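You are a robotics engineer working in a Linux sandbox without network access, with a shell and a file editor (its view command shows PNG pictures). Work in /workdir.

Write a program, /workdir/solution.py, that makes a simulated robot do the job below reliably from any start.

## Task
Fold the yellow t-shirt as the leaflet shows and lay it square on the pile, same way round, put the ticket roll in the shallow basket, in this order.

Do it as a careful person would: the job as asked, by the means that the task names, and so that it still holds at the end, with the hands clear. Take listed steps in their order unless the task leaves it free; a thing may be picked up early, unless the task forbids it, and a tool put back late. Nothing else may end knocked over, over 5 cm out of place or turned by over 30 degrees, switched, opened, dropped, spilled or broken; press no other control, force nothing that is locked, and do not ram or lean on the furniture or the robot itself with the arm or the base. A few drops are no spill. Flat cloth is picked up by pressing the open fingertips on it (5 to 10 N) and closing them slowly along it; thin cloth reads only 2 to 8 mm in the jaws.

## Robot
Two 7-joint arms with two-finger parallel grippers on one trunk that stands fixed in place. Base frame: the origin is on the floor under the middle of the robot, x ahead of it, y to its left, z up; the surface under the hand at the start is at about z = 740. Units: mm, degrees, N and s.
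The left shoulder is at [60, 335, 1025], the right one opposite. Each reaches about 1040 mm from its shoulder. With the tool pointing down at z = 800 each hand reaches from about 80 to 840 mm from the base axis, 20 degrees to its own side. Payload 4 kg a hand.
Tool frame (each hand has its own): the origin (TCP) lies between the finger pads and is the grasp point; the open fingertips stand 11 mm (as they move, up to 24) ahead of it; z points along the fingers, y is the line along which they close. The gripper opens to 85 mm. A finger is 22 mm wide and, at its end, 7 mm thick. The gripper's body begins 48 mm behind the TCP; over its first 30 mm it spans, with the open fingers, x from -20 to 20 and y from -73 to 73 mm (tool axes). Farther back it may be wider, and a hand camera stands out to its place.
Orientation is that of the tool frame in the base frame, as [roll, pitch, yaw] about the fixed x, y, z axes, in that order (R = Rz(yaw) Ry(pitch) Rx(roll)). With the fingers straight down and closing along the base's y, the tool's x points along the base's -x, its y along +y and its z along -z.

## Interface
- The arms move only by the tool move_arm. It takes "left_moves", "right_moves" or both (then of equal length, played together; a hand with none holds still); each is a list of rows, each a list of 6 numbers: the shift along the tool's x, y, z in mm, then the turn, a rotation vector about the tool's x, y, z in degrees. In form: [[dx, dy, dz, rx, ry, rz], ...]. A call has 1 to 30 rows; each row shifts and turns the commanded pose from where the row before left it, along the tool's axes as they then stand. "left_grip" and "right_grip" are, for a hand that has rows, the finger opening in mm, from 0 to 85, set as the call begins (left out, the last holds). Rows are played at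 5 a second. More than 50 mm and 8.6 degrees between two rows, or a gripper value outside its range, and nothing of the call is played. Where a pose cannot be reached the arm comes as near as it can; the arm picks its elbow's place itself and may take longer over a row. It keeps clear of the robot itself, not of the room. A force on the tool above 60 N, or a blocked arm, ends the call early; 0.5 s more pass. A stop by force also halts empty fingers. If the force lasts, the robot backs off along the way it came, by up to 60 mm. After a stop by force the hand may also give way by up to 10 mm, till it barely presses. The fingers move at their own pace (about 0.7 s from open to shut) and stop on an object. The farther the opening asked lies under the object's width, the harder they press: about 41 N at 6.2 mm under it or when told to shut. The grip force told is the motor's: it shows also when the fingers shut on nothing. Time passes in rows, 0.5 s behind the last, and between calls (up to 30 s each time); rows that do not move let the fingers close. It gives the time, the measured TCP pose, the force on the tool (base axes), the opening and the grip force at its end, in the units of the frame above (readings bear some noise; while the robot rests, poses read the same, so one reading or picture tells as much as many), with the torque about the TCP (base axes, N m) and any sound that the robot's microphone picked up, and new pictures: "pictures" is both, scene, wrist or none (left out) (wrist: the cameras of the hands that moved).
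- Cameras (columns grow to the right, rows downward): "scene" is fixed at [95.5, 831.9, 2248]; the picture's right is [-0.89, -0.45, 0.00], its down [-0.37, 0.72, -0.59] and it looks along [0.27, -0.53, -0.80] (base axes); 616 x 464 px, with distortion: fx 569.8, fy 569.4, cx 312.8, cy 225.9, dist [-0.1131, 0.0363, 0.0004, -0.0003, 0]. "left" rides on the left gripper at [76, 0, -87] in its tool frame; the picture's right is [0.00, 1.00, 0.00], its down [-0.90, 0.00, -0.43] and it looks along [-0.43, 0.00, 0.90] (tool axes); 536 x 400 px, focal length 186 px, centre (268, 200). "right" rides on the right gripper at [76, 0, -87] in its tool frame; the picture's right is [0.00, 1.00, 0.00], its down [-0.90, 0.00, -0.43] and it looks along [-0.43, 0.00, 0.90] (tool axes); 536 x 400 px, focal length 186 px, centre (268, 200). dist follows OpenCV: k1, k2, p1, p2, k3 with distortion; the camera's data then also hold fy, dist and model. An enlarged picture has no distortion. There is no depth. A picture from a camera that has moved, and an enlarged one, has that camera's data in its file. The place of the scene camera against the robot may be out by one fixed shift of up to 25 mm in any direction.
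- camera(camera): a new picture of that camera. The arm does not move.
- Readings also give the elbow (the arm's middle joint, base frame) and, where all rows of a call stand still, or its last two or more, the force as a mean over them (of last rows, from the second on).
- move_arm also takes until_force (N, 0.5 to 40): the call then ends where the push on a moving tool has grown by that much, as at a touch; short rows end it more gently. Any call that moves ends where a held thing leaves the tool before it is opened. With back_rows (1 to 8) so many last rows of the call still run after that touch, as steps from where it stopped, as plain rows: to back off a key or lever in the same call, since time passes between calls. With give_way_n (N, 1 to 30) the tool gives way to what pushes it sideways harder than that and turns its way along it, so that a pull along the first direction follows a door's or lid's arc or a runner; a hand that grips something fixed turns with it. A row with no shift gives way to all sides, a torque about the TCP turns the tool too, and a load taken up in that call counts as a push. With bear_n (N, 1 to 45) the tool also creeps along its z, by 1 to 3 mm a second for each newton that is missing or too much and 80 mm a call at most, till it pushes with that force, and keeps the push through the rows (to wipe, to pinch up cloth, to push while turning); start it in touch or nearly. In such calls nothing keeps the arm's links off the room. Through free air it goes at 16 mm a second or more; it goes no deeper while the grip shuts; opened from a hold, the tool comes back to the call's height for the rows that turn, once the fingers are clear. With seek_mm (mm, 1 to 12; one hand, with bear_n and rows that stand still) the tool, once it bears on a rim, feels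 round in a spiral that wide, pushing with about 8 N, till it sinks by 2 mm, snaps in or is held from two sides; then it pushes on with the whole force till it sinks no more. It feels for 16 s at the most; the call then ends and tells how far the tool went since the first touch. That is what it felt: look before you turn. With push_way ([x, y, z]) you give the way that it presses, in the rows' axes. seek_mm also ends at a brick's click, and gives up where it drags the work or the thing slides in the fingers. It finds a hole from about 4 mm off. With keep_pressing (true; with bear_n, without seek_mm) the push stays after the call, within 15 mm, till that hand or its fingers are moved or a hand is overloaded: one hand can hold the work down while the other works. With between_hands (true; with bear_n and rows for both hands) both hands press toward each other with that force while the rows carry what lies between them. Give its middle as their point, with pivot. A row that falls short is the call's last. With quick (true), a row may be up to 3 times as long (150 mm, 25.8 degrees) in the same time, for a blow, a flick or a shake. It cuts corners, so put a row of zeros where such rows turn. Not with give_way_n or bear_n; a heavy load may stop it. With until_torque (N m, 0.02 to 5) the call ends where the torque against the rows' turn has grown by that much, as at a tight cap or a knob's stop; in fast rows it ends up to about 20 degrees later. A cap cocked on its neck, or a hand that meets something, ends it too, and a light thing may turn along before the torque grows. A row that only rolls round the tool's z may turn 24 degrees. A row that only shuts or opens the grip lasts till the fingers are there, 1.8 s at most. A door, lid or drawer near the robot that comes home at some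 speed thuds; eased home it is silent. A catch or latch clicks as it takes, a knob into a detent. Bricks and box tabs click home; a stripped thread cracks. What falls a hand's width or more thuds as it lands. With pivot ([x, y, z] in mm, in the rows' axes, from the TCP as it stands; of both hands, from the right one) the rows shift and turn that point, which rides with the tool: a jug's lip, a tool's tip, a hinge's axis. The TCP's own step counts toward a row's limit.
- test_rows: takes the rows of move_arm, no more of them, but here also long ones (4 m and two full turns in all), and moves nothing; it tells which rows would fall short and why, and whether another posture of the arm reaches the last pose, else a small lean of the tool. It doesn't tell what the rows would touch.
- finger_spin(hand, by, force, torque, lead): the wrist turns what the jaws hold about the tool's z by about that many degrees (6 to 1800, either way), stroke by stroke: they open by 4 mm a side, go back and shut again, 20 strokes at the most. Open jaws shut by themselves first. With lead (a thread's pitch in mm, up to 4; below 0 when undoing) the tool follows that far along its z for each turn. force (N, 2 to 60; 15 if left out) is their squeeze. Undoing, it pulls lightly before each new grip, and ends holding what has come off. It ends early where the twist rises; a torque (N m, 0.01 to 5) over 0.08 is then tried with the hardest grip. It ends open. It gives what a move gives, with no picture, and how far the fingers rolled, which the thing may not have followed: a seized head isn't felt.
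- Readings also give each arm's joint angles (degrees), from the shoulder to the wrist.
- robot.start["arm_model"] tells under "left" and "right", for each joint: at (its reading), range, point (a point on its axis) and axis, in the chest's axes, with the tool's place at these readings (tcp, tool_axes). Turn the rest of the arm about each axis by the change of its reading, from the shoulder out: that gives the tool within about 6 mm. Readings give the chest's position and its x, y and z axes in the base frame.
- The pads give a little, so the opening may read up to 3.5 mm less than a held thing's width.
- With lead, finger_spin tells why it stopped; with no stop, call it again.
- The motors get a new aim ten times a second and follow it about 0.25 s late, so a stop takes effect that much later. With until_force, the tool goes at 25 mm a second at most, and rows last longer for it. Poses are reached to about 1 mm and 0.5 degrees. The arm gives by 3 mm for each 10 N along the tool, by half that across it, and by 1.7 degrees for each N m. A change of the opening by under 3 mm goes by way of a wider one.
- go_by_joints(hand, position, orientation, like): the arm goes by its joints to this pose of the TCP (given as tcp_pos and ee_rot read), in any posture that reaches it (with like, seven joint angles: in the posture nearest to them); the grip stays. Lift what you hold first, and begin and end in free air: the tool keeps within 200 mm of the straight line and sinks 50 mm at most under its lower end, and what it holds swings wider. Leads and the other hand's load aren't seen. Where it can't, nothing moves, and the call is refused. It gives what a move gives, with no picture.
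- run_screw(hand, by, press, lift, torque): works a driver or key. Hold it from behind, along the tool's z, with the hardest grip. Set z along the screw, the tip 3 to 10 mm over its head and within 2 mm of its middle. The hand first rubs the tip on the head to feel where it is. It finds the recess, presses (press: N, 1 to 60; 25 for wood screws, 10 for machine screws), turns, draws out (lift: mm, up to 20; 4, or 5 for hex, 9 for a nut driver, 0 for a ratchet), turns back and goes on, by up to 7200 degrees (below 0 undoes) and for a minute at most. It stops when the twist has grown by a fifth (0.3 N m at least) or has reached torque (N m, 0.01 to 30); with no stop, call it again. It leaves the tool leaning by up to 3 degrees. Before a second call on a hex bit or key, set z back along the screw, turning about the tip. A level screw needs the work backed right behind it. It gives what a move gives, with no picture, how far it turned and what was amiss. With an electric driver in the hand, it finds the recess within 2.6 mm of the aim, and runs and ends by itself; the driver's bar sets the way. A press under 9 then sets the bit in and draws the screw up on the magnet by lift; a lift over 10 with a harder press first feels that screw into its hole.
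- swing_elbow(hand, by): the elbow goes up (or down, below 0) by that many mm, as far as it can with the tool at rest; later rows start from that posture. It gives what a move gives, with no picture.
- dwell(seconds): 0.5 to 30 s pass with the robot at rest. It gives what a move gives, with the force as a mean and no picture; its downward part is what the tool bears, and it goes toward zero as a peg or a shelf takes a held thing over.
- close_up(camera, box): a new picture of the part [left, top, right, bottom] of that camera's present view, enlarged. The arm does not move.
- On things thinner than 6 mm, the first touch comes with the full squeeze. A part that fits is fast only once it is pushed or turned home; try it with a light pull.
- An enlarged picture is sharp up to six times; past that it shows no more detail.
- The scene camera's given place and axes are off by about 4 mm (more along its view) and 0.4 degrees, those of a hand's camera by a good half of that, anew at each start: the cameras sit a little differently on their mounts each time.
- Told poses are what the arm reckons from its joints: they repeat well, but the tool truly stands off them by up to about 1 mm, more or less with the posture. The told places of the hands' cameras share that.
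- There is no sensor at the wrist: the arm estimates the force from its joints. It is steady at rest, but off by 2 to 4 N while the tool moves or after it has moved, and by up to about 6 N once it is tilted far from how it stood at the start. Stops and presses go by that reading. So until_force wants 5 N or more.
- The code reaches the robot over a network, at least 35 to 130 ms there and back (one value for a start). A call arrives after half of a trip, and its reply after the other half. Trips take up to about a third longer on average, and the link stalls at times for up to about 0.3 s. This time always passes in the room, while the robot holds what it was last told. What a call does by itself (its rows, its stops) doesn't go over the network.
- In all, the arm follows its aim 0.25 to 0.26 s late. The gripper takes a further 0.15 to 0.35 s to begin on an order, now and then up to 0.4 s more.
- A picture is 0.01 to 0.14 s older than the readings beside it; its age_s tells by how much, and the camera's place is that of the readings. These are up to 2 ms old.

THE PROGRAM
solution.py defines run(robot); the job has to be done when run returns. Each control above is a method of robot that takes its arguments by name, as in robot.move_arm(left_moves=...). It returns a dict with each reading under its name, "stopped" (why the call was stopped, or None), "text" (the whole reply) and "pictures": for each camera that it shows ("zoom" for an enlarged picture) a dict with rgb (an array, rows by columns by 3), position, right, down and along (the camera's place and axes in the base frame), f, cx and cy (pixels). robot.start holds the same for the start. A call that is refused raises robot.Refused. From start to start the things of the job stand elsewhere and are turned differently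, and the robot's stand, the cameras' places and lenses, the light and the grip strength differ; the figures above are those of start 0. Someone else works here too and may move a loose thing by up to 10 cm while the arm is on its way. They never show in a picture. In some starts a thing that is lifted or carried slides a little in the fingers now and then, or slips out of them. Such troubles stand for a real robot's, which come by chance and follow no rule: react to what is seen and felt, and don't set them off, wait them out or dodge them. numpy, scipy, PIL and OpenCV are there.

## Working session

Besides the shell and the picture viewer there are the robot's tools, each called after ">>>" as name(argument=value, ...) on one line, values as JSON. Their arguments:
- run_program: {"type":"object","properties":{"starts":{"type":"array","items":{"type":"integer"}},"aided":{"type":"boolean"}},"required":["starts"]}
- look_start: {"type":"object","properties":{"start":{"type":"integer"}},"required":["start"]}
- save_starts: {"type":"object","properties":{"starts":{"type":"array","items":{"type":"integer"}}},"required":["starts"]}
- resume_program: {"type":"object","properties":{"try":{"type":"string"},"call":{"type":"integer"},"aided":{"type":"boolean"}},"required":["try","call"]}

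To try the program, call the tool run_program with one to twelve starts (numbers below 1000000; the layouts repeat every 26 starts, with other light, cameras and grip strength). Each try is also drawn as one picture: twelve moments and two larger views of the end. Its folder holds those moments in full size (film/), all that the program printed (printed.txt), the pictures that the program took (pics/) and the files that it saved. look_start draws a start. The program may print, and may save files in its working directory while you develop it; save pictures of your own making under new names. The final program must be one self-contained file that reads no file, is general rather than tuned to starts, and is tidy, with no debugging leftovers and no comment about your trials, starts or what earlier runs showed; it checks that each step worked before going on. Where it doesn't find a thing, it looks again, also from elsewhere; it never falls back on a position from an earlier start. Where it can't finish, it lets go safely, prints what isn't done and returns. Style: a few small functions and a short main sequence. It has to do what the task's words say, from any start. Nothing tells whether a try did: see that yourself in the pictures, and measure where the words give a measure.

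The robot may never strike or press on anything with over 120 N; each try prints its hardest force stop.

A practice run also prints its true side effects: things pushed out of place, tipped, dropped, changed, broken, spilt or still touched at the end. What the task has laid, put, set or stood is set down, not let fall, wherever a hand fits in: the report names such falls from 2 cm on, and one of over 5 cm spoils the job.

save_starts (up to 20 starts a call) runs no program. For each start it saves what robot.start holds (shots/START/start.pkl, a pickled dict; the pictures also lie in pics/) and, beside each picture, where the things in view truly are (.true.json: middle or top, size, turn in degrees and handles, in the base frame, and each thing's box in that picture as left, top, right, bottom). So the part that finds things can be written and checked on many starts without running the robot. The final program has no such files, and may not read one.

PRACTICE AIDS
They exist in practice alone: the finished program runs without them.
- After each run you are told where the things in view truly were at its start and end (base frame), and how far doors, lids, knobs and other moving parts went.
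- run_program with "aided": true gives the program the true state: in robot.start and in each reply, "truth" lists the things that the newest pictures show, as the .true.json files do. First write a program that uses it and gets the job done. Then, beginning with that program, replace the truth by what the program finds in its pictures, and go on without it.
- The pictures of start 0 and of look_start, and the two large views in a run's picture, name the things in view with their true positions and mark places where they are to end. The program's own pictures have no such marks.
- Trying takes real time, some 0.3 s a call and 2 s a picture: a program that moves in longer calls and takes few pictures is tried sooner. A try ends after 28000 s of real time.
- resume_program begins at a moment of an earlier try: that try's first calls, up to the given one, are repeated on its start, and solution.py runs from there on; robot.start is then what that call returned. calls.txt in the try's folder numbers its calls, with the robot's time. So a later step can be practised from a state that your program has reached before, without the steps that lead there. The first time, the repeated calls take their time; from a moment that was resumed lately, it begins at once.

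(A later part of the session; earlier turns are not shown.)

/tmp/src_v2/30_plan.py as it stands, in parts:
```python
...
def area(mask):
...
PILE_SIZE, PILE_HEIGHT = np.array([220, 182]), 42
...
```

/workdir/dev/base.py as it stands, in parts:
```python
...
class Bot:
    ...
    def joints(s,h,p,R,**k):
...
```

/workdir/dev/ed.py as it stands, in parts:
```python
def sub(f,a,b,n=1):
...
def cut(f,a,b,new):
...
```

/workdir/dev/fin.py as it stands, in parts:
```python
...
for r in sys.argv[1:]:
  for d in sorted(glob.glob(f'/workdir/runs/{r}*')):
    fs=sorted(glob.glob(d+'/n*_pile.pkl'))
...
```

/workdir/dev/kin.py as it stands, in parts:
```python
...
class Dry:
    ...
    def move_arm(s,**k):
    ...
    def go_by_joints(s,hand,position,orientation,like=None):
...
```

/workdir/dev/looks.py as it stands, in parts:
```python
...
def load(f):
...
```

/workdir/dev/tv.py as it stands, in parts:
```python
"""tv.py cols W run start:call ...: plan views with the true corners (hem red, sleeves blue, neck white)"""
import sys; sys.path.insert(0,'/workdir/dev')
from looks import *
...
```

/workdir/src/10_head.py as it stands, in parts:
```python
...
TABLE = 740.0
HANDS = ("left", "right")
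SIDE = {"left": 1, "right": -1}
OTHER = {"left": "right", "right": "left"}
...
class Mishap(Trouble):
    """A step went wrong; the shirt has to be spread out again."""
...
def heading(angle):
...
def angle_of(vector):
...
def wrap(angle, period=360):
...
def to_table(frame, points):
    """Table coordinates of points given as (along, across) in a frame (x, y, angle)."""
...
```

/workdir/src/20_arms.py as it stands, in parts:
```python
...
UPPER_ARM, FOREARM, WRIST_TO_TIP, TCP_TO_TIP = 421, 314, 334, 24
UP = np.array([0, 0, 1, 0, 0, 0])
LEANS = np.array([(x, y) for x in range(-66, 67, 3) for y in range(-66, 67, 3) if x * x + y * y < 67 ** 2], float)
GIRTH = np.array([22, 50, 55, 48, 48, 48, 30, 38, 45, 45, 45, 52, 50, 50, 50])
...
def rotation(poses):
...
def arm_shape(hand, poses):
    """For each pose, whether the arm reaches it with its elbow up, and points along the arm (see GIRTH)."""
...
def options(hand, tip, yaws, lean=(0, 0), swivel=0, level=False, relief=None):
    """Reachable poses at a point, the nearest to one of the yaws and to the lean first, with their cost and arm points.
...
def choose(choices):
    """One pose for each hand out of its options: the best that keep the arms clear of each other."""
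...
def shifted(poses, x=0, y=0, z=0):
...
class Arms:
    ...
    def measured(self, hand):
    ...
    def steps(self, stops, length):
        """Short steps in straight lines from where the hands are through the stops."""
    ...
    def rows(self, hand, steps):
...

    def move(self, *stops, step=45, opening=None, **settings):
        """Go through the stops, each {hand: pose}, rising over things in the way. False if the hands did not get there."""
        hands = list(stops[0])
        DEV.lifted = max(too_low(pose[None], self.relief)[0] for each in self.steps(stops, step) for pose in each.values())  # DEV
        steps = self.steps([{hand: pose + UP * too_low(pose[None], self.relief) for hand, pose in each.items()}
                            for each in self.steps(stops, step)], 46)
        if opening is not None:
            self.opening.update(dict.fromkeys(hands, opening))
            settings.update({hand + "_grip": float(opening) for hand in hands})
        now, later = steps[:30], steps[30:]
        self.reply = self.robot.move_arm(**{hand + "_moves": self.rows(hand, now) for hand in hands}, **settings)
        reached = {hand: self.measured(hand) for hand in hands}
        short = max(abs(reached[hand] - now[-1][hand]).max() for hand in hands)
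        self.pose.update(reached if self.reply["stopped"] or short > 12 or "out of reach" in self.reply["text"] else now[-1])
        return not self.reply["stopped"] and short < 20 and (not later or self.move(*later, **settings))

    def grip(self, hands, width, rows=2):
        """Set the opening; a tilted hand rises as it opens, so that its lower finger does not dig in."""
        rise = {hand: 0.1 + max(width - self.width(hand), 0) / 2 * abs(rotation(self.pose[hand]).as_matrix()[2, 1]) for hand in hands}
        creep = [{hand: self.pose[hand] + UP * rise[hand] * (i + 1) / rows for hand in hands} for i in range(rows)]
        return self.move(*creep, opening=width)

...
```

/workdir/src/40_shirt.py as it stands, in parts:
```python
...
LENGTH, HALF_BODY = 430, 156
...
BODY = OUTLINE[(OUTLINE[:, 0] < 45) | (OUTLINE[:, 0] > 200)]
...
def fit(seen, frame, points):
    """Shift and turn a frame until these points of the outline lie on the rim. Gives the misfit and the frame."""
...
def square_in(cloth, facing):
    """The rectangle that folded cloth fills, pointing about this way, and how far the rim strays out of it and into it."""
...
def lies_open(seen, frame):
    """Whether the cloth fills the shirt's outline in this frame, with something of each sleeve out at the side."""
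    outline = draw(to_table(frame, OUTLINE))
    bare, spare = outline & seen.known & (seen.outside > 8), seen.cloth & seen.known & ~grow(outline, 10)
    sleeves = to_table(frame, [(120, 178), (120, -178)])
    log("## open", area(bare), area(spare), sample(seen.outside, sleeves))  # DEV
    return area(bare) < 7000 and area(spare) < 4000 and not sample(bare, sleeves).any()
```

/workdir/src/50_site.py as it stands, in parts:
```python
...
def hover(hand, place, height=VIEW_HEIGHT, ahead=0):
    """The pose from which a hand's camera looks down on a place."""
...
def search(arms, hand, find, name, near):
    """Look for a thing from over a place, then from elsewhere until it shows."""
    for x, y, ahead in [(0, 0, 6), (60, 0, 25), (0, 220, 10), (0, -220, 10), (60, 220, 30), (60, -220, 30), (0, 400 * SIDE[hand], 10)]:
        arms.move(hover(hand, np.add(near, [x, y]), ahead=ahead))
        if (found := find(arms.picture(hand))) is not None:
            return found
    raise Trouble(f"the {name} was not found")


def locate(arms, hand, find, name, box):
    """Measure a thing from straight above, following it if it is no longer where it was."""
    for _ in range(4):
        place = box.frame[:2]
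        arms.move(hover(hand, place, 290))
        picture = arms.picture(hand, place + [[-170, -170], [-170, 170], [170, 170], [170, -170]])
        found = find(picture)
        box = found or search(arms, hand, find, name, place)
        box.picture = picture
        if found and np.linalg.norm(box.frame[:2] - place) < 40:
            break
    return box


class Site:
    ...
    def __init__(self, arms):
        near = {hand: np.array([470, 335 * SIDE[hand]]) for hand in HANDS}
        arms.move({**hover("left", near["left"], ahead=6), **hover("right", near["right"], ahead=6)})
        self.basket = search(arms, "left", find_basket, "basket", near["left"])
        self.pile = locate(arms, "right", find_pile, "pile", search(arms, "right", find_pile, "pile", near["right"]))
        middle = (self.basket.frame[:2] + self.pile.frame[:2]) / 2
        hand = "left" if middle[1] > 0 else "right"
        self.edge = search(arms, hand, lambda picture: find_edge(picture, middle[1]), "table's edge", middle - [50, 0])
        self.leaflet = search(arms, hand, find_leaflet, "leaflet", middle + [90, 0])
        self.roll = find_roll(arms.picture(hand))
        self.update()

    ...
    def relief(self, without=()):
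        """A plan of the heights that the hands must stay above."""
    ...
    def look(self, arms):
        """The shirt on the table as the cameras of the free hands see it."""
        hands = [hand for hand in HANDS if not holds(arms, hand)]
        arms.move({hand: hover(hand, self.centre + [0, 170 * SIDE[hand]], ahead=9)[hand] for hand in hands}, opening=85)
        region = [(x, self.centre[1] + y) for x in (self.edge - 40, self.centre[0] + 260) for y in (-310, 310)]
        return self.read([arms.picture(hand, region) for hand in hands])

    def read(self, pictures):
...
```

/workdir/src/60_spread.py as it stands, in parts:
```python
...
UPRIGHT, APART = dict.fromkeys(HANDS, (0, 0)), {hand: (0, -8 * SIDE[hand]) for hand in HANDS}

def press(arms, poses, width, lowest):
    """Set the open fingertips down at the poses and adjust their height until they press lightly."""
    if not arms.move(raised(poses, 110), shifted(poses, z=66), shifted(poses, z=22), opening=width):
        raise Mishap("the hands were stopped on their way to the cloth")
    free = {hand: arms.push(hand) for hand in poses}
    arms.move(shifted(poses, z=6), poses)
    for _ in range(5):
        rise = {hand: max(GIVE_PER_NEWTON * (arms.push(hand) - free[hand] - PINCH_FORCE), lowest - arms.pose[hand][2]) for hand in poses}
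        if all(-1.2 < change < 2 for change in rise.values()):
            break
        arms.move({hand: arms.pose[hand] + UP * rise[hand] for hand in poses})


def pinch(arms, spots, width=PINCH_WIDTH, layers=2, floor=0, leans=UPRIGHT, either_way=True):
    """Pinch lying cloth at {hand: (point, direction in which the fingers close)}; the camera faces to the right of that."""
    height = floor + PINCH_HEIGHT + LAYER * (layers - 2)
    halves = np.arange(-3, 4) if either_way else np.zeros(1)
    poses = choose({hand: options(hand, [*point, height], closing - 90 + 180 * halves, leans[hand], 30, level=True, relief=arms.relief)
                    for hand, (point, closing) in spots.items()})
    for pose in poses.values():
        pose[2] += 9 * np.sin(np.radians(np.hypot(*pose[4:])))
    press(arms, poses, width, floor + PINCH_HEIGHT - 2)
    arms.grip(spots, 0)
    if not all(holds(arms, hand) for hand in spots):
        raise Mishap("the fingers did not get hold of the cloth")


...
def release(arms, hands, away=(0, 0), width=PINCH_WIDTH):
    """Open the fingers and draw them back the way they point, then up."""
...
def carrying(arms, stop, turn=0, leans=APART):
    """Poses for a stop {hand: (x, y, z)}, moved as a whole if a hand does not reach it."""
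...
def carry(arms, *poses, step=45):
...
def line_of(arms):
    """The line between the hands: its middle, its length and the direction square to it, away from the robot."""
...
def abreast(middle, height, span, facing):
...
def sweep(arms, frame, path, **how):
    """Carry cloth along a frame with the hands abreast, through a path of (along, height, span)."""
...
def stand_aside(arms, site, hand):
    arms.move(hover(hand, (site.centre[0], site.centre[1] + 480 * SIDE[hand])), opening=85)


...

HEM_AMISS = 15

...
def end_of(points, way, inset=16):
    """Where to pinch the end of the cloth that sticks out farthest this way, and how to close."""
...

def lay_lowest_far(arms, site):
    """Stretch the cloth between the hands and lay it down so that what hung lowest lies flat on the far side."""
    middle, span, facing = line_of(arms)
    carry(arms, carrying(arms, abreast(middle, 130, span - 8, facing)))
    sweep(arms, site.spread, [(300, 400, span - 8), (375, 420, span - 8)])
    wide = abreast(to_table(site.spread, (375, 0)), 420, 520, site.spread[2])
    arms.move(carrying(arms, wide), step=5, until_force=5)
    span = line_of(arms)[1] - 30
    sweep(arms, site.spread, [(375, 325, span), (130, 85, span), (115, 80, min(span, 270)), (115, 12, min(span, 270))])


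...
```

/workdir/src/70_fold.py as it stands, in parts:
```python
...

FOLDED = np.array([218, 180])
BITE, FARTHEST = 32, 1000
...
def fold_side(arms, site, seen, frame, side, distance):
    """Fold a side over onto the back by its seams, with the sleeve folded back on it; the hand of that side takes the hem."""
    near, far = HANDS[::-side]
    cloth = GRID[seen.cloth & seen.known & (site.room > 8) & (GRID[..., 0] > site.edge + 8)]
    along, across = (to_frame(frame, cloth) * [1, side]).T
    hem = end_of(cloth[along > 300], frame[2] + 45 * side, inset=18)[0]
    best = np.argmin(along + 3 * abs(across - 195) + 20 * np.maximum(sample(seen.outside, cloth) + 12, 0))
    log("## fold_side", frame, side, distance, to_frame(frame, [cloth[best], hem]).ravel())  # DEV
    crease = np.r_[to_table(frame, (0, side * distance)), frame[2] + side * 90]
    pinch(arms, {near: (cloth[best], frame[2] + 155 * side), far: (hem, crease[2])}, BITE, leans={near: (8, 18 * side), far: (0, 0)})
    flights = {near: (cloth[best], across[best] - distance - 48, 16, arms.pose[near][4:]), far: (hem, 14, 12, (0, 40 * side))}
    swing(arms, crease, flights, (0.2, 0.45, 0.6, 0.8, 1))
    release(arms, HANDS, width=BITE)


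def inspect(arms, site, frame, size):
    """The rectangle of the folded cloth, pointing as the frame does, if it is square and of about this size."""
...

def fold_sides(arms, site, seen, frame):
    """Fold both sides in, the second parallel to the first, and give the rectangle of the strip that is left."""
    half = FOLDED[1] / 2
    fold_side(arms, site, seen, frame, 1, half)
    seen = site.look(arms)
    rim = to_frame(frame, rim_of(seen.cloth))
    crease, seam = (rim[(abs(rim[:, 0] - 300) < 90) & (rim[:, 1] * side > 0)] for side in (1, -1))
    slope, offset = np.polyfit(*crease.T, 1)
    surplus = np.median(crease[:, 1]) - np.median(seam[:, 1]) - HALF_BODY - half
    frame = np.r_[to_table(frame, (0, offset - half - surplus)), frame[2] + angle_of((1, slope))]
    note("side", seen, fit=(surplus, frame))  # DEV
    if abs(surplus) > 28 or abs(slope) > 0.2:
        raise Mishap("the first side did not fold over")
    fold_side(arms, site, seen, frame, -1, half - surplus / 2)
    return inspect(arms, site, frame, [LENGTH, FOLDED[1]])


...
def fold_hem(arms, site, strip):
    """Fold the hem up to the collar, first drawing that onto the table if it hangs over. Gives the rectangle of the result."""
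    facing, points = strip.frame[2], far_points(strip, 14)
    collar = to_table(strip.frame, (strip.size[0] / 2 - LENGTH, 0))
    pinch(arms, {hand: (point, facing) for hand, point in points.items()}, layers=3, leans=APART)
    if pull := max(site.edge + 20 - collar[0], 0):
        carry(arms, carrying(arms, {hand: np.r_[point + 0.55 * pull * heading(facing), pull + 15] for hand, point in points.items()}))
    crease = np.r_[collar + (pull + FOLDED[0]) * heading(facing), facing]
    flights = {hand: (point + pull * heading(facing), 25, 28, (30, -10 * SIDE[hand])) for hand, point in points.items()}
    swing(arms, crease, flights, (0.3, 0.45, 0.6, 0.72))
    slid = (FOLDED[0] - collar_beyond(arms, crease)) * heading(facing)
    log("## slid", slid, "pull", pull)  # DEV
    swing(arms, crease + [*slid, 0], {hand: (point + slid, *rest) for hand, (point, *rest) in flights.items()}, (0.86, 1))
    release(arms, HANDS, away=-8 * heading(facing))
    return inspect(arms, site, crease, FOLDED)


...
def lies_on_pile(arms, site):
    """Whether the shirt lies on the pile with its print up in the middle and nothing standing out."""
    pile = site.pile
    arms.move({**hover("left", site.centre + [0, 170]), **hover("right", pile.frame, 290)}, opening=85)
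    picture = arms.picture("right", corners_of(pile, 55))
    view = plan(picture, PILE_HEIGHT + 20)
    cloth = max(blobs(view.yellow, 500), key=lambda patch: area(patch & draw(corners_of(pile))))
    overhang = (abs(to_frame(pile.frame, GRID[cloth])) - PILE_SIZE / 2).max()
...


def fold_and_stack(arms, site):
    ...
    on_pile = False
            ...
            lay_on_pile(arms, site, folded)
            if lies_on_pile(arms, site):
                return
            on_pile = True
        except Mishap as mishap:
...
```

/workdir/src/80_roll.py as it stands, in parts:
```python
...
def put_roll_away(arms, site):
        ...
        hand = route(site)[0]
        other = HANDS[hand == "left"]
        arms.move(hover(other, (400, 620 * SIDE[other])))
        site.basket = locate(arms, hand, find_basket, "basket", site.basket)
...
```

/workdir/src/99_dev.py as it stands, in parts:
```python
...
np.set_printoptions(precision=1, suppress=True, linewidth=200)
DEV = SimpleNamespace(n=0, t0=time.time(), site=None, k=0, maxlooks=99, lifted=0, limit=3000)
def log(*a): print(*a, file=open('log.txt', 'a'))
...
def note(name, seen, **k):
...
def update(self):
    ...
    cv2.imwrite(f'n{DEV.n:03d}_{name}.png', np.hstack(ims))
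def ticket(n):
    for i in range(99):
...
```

View /workdir/pics/m.png

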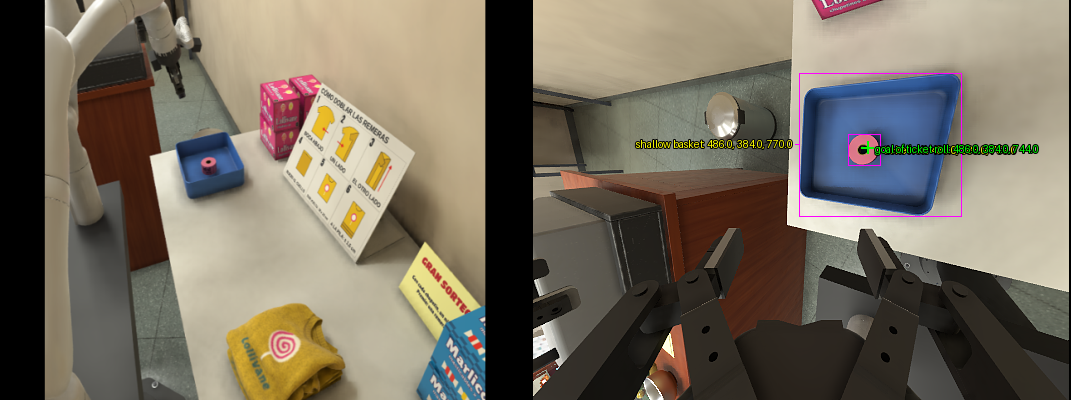

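```bash
cd /workdir && for r in 014 015 016; do echo "== $r"; sed -n '/^def fold_side(/,/^def inspect/p' runs/${r}_start19/solution.py | grep -e 'sleeve\|cuff\|pinch\|swing' | grep -v '"""' | grep -v 'log(' | cut -c1-190; grep '## fold_side' runs/${r}_start19/log.txt | cut -c1-110; done; V=1 python3 dev/ex.py '01[456]' 6 'n0[0-3]*.png' 230
```

```text
== 014
    sleeve = inner[np.argmax(inner[:, 1] - abs(inner[:, 0] - 148))]
    points = {near: to_table(frame, sleeve * [1, side]), far: to_table(frame, hem * [1, side])}
    pinch(arms, {hand: (point, crease[2]) for hand, point in points.items()}, BITE, leans={near: (15, 0), far: (5, 0)})
    swing(arms, points, crease, range(36, 181, 36), 2, {near: (10, 40 * side), far: (5, 15 * side)})
## fold_side [287.1  20.8  14.5] 1 90.0 [406.5 139.7] [147.9 200.6]
== 015
    sleeve = inner[np.argmax(inner[:, 1] - abs(inner[:, 0] - 148))]
    points = {near: to_table(frame, sleeve * [1, side]), far: to_table(frame, hem * [1, side])}
    pinch(arms, {hand: (point, crease[2]) for hand, point in points.items()}, BITE, leans={near: (15, 0), far: (5, 0)})
    swing(arms, points, crease, range(36, 181, 36), 2, {near: (10, 40 * side), far: (5, 15 * side)})
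## fold_side [287.1  20.3  14.6] 1 90.0 [406.9 139.2] [146.5 201.2]
== 016
    pinch(arms, {near: (points[near], frame[2] + 115 * side), far: (points[far], crease[2])}, BITE, leans={near: (12, 0), far: (5, 0)})
    swing(arms, points, crease, range(36, 181, 36), 2, {near: (10, 50 * side), far: (5, 20 * side)})
## fold_side [286.9  20.6  14.7] 1 90.0 [ 93.1 228.8 412.2 136.7]
## fold_side [286.7  15.3  15.9] -1 89.68986603594723 [  87.4 -188.6  407.6 -138.8]
```

View /workdir/pics/m.png

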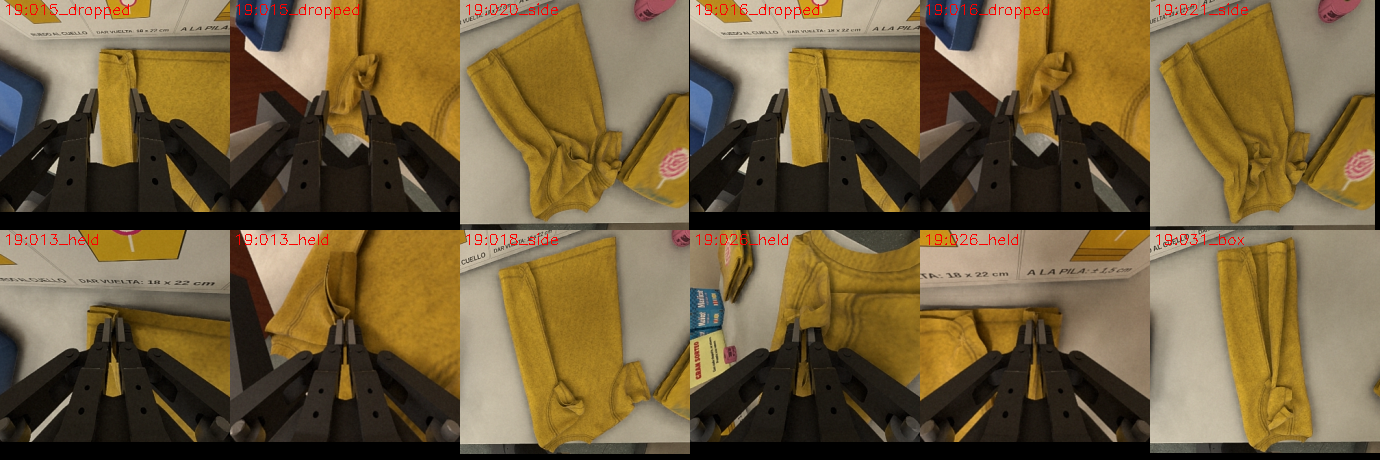

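```bash
cd /workdir && grep -h 'would meet\|out of reach' runs/01*/log.txt | sed 's/ F\[[^]]*\]//g; s/  */ /g; s/hand out of reach, approached as far as the arm can//; s/\[[0-9|.]*\] //' | awk '!s[$2 $4]++' | cut -c1-250 | head; cat > dev/gap.py <<'E'
import sys,glob,ast,re; sys.path[:0]=['/workdir','/workdir/dev']
import numpy as np,kin,solution as S
from scipy.spatial.distance import cdist
def pts(a,q):
    p,R,P,_=a.fk(np.radians(q)); t=p+24*R[:,2]
    return np.array([t-b*R[:,2] for b in(15,70,130,200,270,334)]+[t-115*R[:,2]+75*R[:,0],t-185*R[:,2]+55*R[:,0]]+[P[5]+f*(P[3]-P[5]) for f in(.25,.5,.75,1)]+[P[3]+f*(P[1]-P[3]) for f in(.2,.4,.6)])
out=[]
for d in glob.glob('/workdir/runs/'+sys.argv[1]+'*'):
    try: L=open(d+'/joints.txt').read().split('\n')
    except: continue
    m=kin.Dry(int(d.split('start')[1])); lg={l.split()[0]:l for l in open(d+'/log.txt') if l[0].isdigit()}
    for l in L:
        v=re.findall(r'\[.*?\]',l)
        if len(v)<4 or l.split()[0] not in lg: continue
        g=cdist(pts(m.arm['left'],ast.literal_eval(v[0])),pts(m.arm['right'],ast.literal_eval(v[2])))-S.GIRTH-S.GIRTH[:,None]; t=lg[l.split()[0]]
        out.append((round(g.min()),'other arm' in t,d[-12:].split('/')[-1].replace('_start',':'),l.split()[0],*map(int,np.unravel_index(g.argmin(),g.shape))))
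seen=set()
for o in sorted(out):
    if (o[1],o[2],o[4]) in seen: continue
    seen.add((o[1],o[2],o[4]))
    if o[1] or len(seen)<9: print(o)
E
cd /tmp; python3 /workdir/dev/gap.py 01
```

```text
77 lay_by_hem>pinch>press l[ 324 -34 1025][-32 0 0] w36.5 r[ 429 -250 1026][-31 0 -1] w36.5 !! left : row 5 (row 5: the arm would meet the other arm; short by 13.0 mm and 4.0 degrees) !! right hand out of reach, approached as far as the arm can: row 
81 lay_by_hem>pinch>press l[ 332 -22 1050][-23 0 0] w36.1 r[ 407 -270 1050][-23 0 0] w36.1 stopped in row 5 (left hand): the arm was blocked (arm near the other arm); the commanded pose is now the measured one !! left : row 5 (row 5: the arm would me
85 lay_by_hem>pinch>press l[ 330 -25 1047][-24 0 0] w35.7 r[ 410 -267 1047][-24 0 0] w36.1 stopped in row 5 (left hand): the arm was blocked (arm near the other arm); the commanded pose is now the measured one !! left : row 5 (row 5: the arm would me
89 lay_by_hem>pinch>press l[ 331 -24 1048][-24 0 0] w36.5 r[ 410 -267 1048][-24 0 0] w36.5 stopped in row 5 (left hand): the arm was blocked (arm near the other arm); the commanded pose is now the measured one !! left : row 5 (row 5: the arm would me
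101 lay_by_hem>pinch>press l[ 326 -30 1039][-27 0 0] w36.5 r[ 422 -254 1034][-29 0 0] w36.1 !! left : row 4 (row 4: the arm would meet the other arm; short by 6.0 mm and 2.0 degrees) !! stops so far: 5
107 experiment>put_roll_away>locate r[ 422 13 1066][1 1 0] w36.1 !! right : row 13 (row 13: joint 6, 7 at its end (1 is at the shoulder); short by 46.0 mm and 1.0 degrees) !! stops so far: 5
109 experiment>put_roll_away>locate r[ 706 -458 1056][0 9 0] w36.1 !! right : row 13 (row 13: joint 1 at its end (1 is at the shoulder); short by 3.0 mm and 0.0 degrees) !! stops so far: 5
119 experiment>put_roll_away>locate r[406 145 996][16 5 6] w80.6 !! right : row 6 (row 6: joint 7 at its end (1 is at the shoulder); short by 14.0 mm and 4.0 degrees) !! stops so far: 5
41 fold_hem>swing>carry l[308 91 799][-7 29 3] w3.7 r[352 -25 788][33 3 24] w4.4 !! left : row 9 (row 9: the arm would meet the robot's body; short by 14.0 mm and 3.0 degrees)
56 experiment>lay_on_pile>carry l[ 393 -181 822][ 68 35 -14] w6.8 r[ 340 -327 823][-112 0 12] w6.8 !! left : row 7 (row 7: the arm would meet the robot's body; short by 10.0 mm and 1.0 degrees)
(3, False, '019:12', '101', 3, 6)
(16, False, '011:0', '102', 4, 10)
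(16, True, '011:0', '101', 4, 10)
(17, False, '019:12', '100', 4, 7)
(22, False, '016:19', '35', 2, 6)
(22, False, '019:18', '85', 7, 13)
(27, True, '011:0', '77', 5, 10)
(28, False, '011:5', '58', 2, 2)
(111, True, '019:0', '123', 7, 14)
```

```bash
cd /workdir && grep -n '^12[2-4]' runs/019_start0/calls.txt | cut -c1-300; grep '^123 ' runs/019_start0/log.txt | cut -c150-600; ls runs/019_start0/film | tr '\n' ' '; sed -n '120p;124p' runs/019_start0/joints.txt; grep '## fold_side' runs/019_start0/log.txt; sed -n '79,80p' runs/019_start18/joints.txt; ./lg 019_start18 79 79 150 | head -1; ./lg 019_start0 120 120 150 | head -1
```

```text
122:122 286.7 s close_up
123:123 291.0 s move_arm
124:124 294.4 s move_arm
 of reach, approached as far as the arm can: row 9 (row 9: the arm would meet the other arm; short by 33.0 mm and 6.0 degrees)
00_0s.png 01_20s.png 02_46s.png 03_67s.png 04_92s.png 05_114s.png 06_137s.png 07_166s.png 08_200s.png 09_237s.png 10_280s.png 11_326s.png 120 [36, 12, -22, 82, 13, 82, -59] [132, 285, 1437] [-108, 19, -129, 104, 18, 80, -23] [4, -449, 1425]
124 [36, 12, -23, 82, 12, 82, -58] [134, 284, 1436] [-99, 22, -125, 103, 22, 82, -29] [21, -478, 1417]
## fold_side [ 202.4 -126.2   -9.1] 1 90.0 [ 72.5 177.8 418.8 133.8]
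## fold_side [ 201.3 -132.9   -5.3] -1 100.10131113351824 [ 113.4 -195.4  403.  -143.8]
79 [48, 70, -48, 61, 67, 45, -40] [329, 44, 1177] [-13, 66, -42, 58, 41, 69, -22] [430, -424, 1201]
80 [48, 71, -46, 62, 68, 43, -41] [328, 39, 1168] [-13, 67, -41, 58, 41, 67, -23] [434, -424, 1193]
79 [1531|159.1] pinch>press l[374 -372 785][-63 12 -24] F[-1 -2 0] w31.6 r[697 -301 784][2 0 0] F[0 1 -1] w31.6 
120 [2687|286.4] fold_sides>look l[343 17 1113][0 10 0] F[2 0 0] w84.7 r[342 -325 1114][0 9 0] F[1 1 0] w84.7 
```

```bash
cd /workdir && awk 'NR==74||NR==77||NR==78||NR==102||(NR>=104&&NR<=111)||NR==119' runs/011_start0/joints.txt | grep '\[' | cut -d']' -f3- | tr -d ' ' | tr '\n' ' '; python3 - <<'E'
import glob,re,ast,numpy as np,pickle
print(pickle.load(open('/workdir/shots/0/start.pkl','rb'))['arm_model']['right']['range'])
for d in sorted(glob.glob('/workdir/runs/01[19]*')):
    Q=[[ast.literal_eval(x) for x in re.findall(r'\[.*?\]',l)[::2]] for l in open(d+'/joints.txt') if l.count('[')==4]
    Q=abs(np.array(Q)); print(d[-11:],Q[:,0].max(0),Q[:,1].max(0))
E
```

```text
[-80,-6,-72,95,175,-86,-172][42,-286,1443] [-115,-42,-81,96,139,-91,-175][172,-66,1333] [-107,-28,-67,95,154,-96,-140][110,-134,1394] [-116,-47,-74,96,135,-97,-167][189,-47,1308] [-168,-38,-100,65,137,-100,-127][313,-261,1354] [-167,-38,-100,66,137,-99,-127][312,-258,1354] [-104,-60,-68,69,113,-117,-175][137,30,1229] [-176,-61,-84,36,99,-109,-146][428,-290,1226] [-162,-83,-89,68,80,-75,-137][455,-193,1072] [-97,-69,-69,66,97,-110,-175][99,64,1167] [[-175.0, 175.0], [-126.0, 126.0], [-175.0, 175.0], [2.0, 145.0], [-175.0, 175.0], [-117.0, 117.0], [-175.0, 175.0]]
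/011_start0 [ 52  74  38 115  30 100 129] [176  85 100 141 175 117 175]
/011_start1 [ 41  55  22 123  30 104 100] [ 41  59  35 124  30  97 112]
011_start19 [ 44  58  26 130  36 107 120] [ 63  69  47 119  60  89 104]
/011_start5 [ 65  78  49  95  48 107 151] [ 66  70  68 123  64 106 143]
/011_start6 [ 55  75  46 111  37  95 128] [ 49  79  43 101  61  95 150]
/011_start8 [ 73  78  65 112  91  98 153] [ 42  72  88 132  82 107 128]
/019_start0 [ 54  74  37 116  36 102 137] [164  57 174 133  62 112 122]
/019_start1 [ 88  75  72 133  65 104 146] [108  76  79 135  77 102 136]
019_start12 [ 51  78  48 104  55  98 117] [ 48  71  70 112  59 105 131]
019_start15 [ 56  55  32 133  28 106 146] [ 65  70  39 104  28 106 127]
019_start18 [ 70  83  76 112  91  98 157] [ 78  76  69 132  81 101 114]
/019_start5 [ 59  74  34  95  39  95 142] [ 67  62  66 118  56 106 136]
```

```bash
cd /workdir && cp -r src /tmp/src_v3 && python3 - <<'E'
import sys; sys.path.insert(0,'dev')
from ed import *
sub('20_arms.py','def move(self, *stops, step=45, opening=None, **settings):','def move(self, *stops, step=45, opening=None, tries=3, **settings):')
cut('20_arms.py','        now, later = steps[:30]','    def grip(','''        self.reply = self.robot.move_arm(**{hand + "_moves": self.rows(hand, steps[:30]) for hand in hands}, **settings)
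        reached = {hand: self.measured(hand) for hand in hands}
        short = [max(abs(reached[hand] - each[hand]).max() for hand in hands) for each in steps[:30]]
        astray = self.reply["stopped"] or short[-1] > 12 or "out of reach" in self.reply["text"]
        self.pose.update(reached if astray else steps[:30][-1])
        if self.reply["stopped"]:
            return False
        if short[-1] > 20:
            return tries > 1 and self.move(*steps[np.argmin(short) + 1:] or steps[-1:], tries=tries - 1, **settings)
        return len(steps) <= 30 or self.move(*steps[30:], tries=tries, **settings)

    def stand(self, poses):
        """Bring empty hands to poses high over the table, and unwind an arm that has got twisted."""
        self.move(poses, opening=85)
        for hand, pose in poses.items():
            joints = np.array(self.reply[hand + "_joint angles"])
            if (abs(joints[[0, 2, 4]]).max() > 115 or joints[5] < 0) and self.pose[hand][2] > 200:
                log("!! unwind", hand, joints)  # DEV
                turn = rotation(pose)
                with suppress(self.robot.Refused):
                    self.reply = self.robot.go_by_joints(
                        hand=hand, position=(pose[:3] + [0, 0, TABLE] - turn.apply([0, 0, TCP_TO_TIP])).tolist(),
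                        orientation=turn.as_euler("xyz", degrees=True).tolist(), like=EASY_POSTURE)
                self.pose[hand] = self.measured(hand)

''')
sub('20_arms.py','UP = np.array','EASY_POSTURE = [0, 20, 0, 85, 0, 75, 0]\nUP = np.array')
sub('50_site.py','arms.move(hover(hand, np.add','arms.stand(hover(hand, np.add')
sub('50_site.py','arms.move(hover(hand, place, 290))','arms.stand(hover(hand, place, 290))')
sub('50_site.py','arms.move({**hover("left", near','arms.stand({**hover("left", near')
cut('50_site.py','        arms.move({hand: hover(hand, self.centre','        region =','''        ahead = (self.centre[0] - 470) / 9
        arms.stand({hand: hover(hand, (530, self.centre[1] + 170 * SIDE[hand]), 385, ahead)[hand] for hand in hands})
''')
sub('50_site.py','self.centre[0] + 260','self.centre[0] + 280')
sub('60_spread.py','arms.move(hover(hand, (site.centre[0], site.centre[1] + 480 * SIDE[hand])), opening=85)','arms.stand(hover(hand, (500, site.centre[1] + 480 * SIDE[hand])))')
sub('70_fold.py','arms.move({**hover("left", site.centre + [0, 170]), **hover("right", pile.frame, 290)}, opening=85)','arms.stand({**hover("left", (500, site.centre[1] + 170)), **hover("right", pile.frame, 290)})')
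sub('80_roll.py','arms.move(hover(other, (400, 620 * SIDE[other])))','arms.stand(hover(other, (430, 620 * SIDE[other])))')
sub('80_roll.py','        other = HANDS[hand == "left"]\n','        other = OTHER[hand]\n')
cut('60_spread.py','    poses = choose({hand: options(hand, [*point, height]','    press(arms, poses','''    choices = {hand: (pose[None], np.zeros(1), arm_shape(hand, pose[None])[1]) for hand, pose in arms.pose.items()}
    for hand, (point, closing) in spots.items():
        choices[hand] = options(hand, [*point, height], closing - 90 + 180 * halves, leans[hand], 30, level=True, relief=arms.relief)
    poses = {hand: pose + UP * 9 * np.sin(np.radians(np.hypot(*pose[4:]))) for hand, pose in choose(choices).items() if hand in spots}
''')
sub('60_spread.py','HEM_AMISS = 15','HEM_AMISS = 16')
cut('60_spread.py','def lay_lowest_far',None,'''def hold_up(arms, frame, along, height, widest):
    """Lift what the hands hold to this place in a frame and draw them apart until it is taut. Gives their span."""
    middle, span, facing = line_of(arms)
    span = min(span - 6, widest - 10)
    carry(arms, carrying(arms, abreast(0.8 * middle + 0.2 * to_table(frame, (along, 0)), 130, span, facing)))
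    sweep(arms, frame, [(along, height, span)])
    arms.move(carrying(arms, abreast(line_of(arms)[0], height, widest, frame[2])), step=5, until_force=5)
    log("## span", line_of(arms)[1])  # DEV
    return line_of(arms)[1]


def lay_lowest_far(arms, site):
    """Draw the hanging cloth down onto the table toward the robot, so that what hung lowest lies flat on the far side."""
    span = hold_up(arms, site.spread, 340, 420, 520) - 30
    near = max(site.edge - site.spread[0], 40)
    sweep(arms, site.spread, [(410, 395, span), (335, 300, span), (near, 105, span),
                              (near + 10, 90, min(span, 290)), (near + 25, 12, min(span, 290))])


def bare_the_hem(arms, site):
    """Take the shirt by its two far ends, then each hand in turn by the end that hung lowest, until the hem shows."""
    seen = site.look(arms)
    note("spread", seen, hem=seen.hem)  # DEV
    longest = max(range(0, 180, 5), key=lambda way: np.ptp(seen.free @ heading(way)))
    pinch(arms, {"left": end_of(seen.free, longest), "right": end_of(seen.free, longest + 180)})
    for hand in HANDS * 4:
        lay_lowest_far(arms, site)
        release(arms, [hand])
        seen = site.look(arms)
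        note("bare", seen, hem=seen.hem)  # DEV
        if seen.hem.amiss < HEM_AMISS:
            release(arms, [OTHER[hand]])
            return seen.hem
        pinch(arms, {hand: end_of(seen.free, site.spread[2])})
    raise Mishap("the hem did not show")


def lay_by_hem(arms, site, hem, face_up):
    """Lay the shirt face down, hem away; if the arms would cross for that, give it a quarter turn toward it."""
    points = [corner - 16 * heading(hem.frame[2]) - 16 * side * heading(hem.frame[2] + 90)
              for side, corner in hem.corners.items()][::-1 if face_up else 1]
    facing = wrap(angle_of(points[0] - points[1]) - 90)
    if abs(facing) > 112:
        frame = np.r_[site.edge + 190, site.centre[1], -85 * np.sign(facing)]
        closing = wrap(facing + 180) + 90 + 90 * np.sign(facing)
        pinch(arms, {hand: (point, closing) for hand, point in zip(HANDS, points[::-1])}, either_way=False)
        span = hold_up(arms, frame, -150, 440, 288) - 10
        sweep(arms, frame, [(-110, 350, span), (130, 60, span), (150, 8, span)])
    else:
        frame, edge = site.spread, (site.edge - site.spread[0]) / heading(site.spread[2])[0]
        pinch(arms, {hand: (point, facing) for hand, point in zip(HANDS, points)}, leans=APART)
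        span = hold_up(arms, frame, 250, 430, 288) - 8
        sweep(arms, frame, [(edge - 45, 415, span), (edge - 50, 315 - max(edge, 0), span), (edge + 170, 100, span),
                            (LENGTH - 42, 22, span), (LENGTH - 28, 6, span)])
    release(arms, HANDS, away=8 * heading(frame[2]))


def spread_out(arms, site):
    """Regrasp and lay the shirt until it lies flat and face down, collar toward the robot. Gives what is seen and its frame."""
    hem, face_up = bare_the_hem(arms, site), False
    for _ in range(4):
        lay_by_hem(arms, site, hem, face_up)
        seen = site.look(arms)
        hem, face_up = seen.hem, seen.face_up
        amiss, frame = min((fit(seen, site.spread + [0, -7 * turn, turn], BODY) for turn in (0, -6, 6)), key=lambda found: found[0])
        note("spread", seen, hem=seen.hem, fit=(amiss, frame))  # DEV
        if not face_up and amiss < 11 and lies_open(seen, frame):
            return seen, frame
        if hem.amiss > HEM_AMISS + 4:
            break
    raise Mishap("the shirt does not lie flat")

''')
sub('40_shirt.py','[(120, 178), (120, -178)]','[(95, 180), (95, -180)]')
sub('40_shirt.py','area(bare) < 7000','area(bare) < 8000')
sub('70_fold.py','FOLDED = np.array([218, 180])','FOLDED = np.array([220, 186])')
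sub('70_fold.py','abs(across - 195)','abs(across - 180)')
sub('70_fold.py','(cloth[best], frame[2] + 155 * side), far: (hem, crease[2])}, BITE, leans={near: (8, 18 * side), far: (0, 0)})','(cloth[best], frame[2] + 72 * side), far: (hem, crease[2])}, BITE, leans={near: (8, 0), far: (0, 0)})')
sub('70_fold.py','(cloth[best], across[best] - distance - 48, 16, arms.pose[near][4:])','(cloth[best], 30, 14, (8, 40 * side))')
cut('70_fold.py','def inspect','def fold_sides','''def inspect(arms, site, facing, shortest, longest):
    """The rectangle of the folded cloth, pointing about this way, if it is square, of the right width and of such a length."""
    seen = site.look(arms)
    box = square_in(seen.cloth, facing)
    note("box", seen, box=box, bulge=round(box.bulge), dent=round(box.dent))  # DEV
    if not (shortest < box.size[0] < longest and abs(box.size[1] - FOLDED[1]) < 22 and box.bulge < 24 and box.dent < 32):
        raise Mishap("a fold did not come out square")
    return box


''')
sub('70_fold.py','inspect(arms, site, frame, [LENGTH, FOLDED[1]])','inspect(arms, site, frame[2], 300, LENGTH + 25)')
sub('70_fold.py','inspect(arms, site, crease, FOLDED)','inspect(arms, site, facing, FOLDED[0] - 30, FOLDED[0] + 12)')
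sub('70_fold.py','''            if lies_on_pile(arms, site):
''','''            if lies_on_pile(arms, site):
                pat(arms, site)  # DEV
''')
sub('99_dev.py','def ticket(','''def pat(arms, site):
    pile = site.pile.frame; arms.relief = site.relief(without=[site.pile])
    for along in (-30, 15, 65):
        pose = choose({'right': options('right', [*to_table(pile, (along, 0)), PILE_HEIGHT - 6], [pile[2] - 180], level=True)})
        arms.move(shifted(pose, z=80), shifted(pose, z=35)); arms.move(pose, step=5, until_force=8)
        arms.move(shifted({'right': arms.pose['right']}, z=70))
    lies_on_pile(arms, site)
def ticket(''')
sub('99_dev.py','limit=3000','limit=3100')
E
./build.sh && ./mockall.sh
```

```text
0 calls 137 time 216 gap 28 @ 68 [] spread [ 208.  -144.9   -4. ] cpu 16
1 calls 133 time 211 gap 4 @ 59 [] spread [292.    4.8   4. ] cpu 15
5 calls 139 time 221 gap -52 @ 71 [] spread [ 338.  -243.1    0. ] cpu 13
6 calls 135 time 215 gap 12 @ 59 [] spread [388. -15.   8.] cpu 14
8 calls 131 time 206 gap 10 @ 67 [] spread [280.  -87.7   4. ] cpu 12
9 calls 137 time 219 gap -76 @ 71 [] spread [ 280.  -191.8  -12. ] cpu 14
12 calls 139 time 223 gap -24 @ 72 [] spread [ 394. -190.    0.] cpu 19
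15 calls 136 time 215 gap 35 @ 106 [] spread [188.  229.7  -4. ] cpu 18
17 calls 136 time 216 gap 5 @ 69 [] spread [268. -85.   0.] cpu 18
18 calls 136 time 218 gap 27 @ 108 [] spread [ 274.  -190.2    0. ] cpu 17
19 calls 136 time 213 gap 21 @ 59 [] spread [286.  18.  16.] cpu 15
21 calls 131 time 207 gap 15 @ 57 [] spread [232.   24.8   0. ] cpu 13
```

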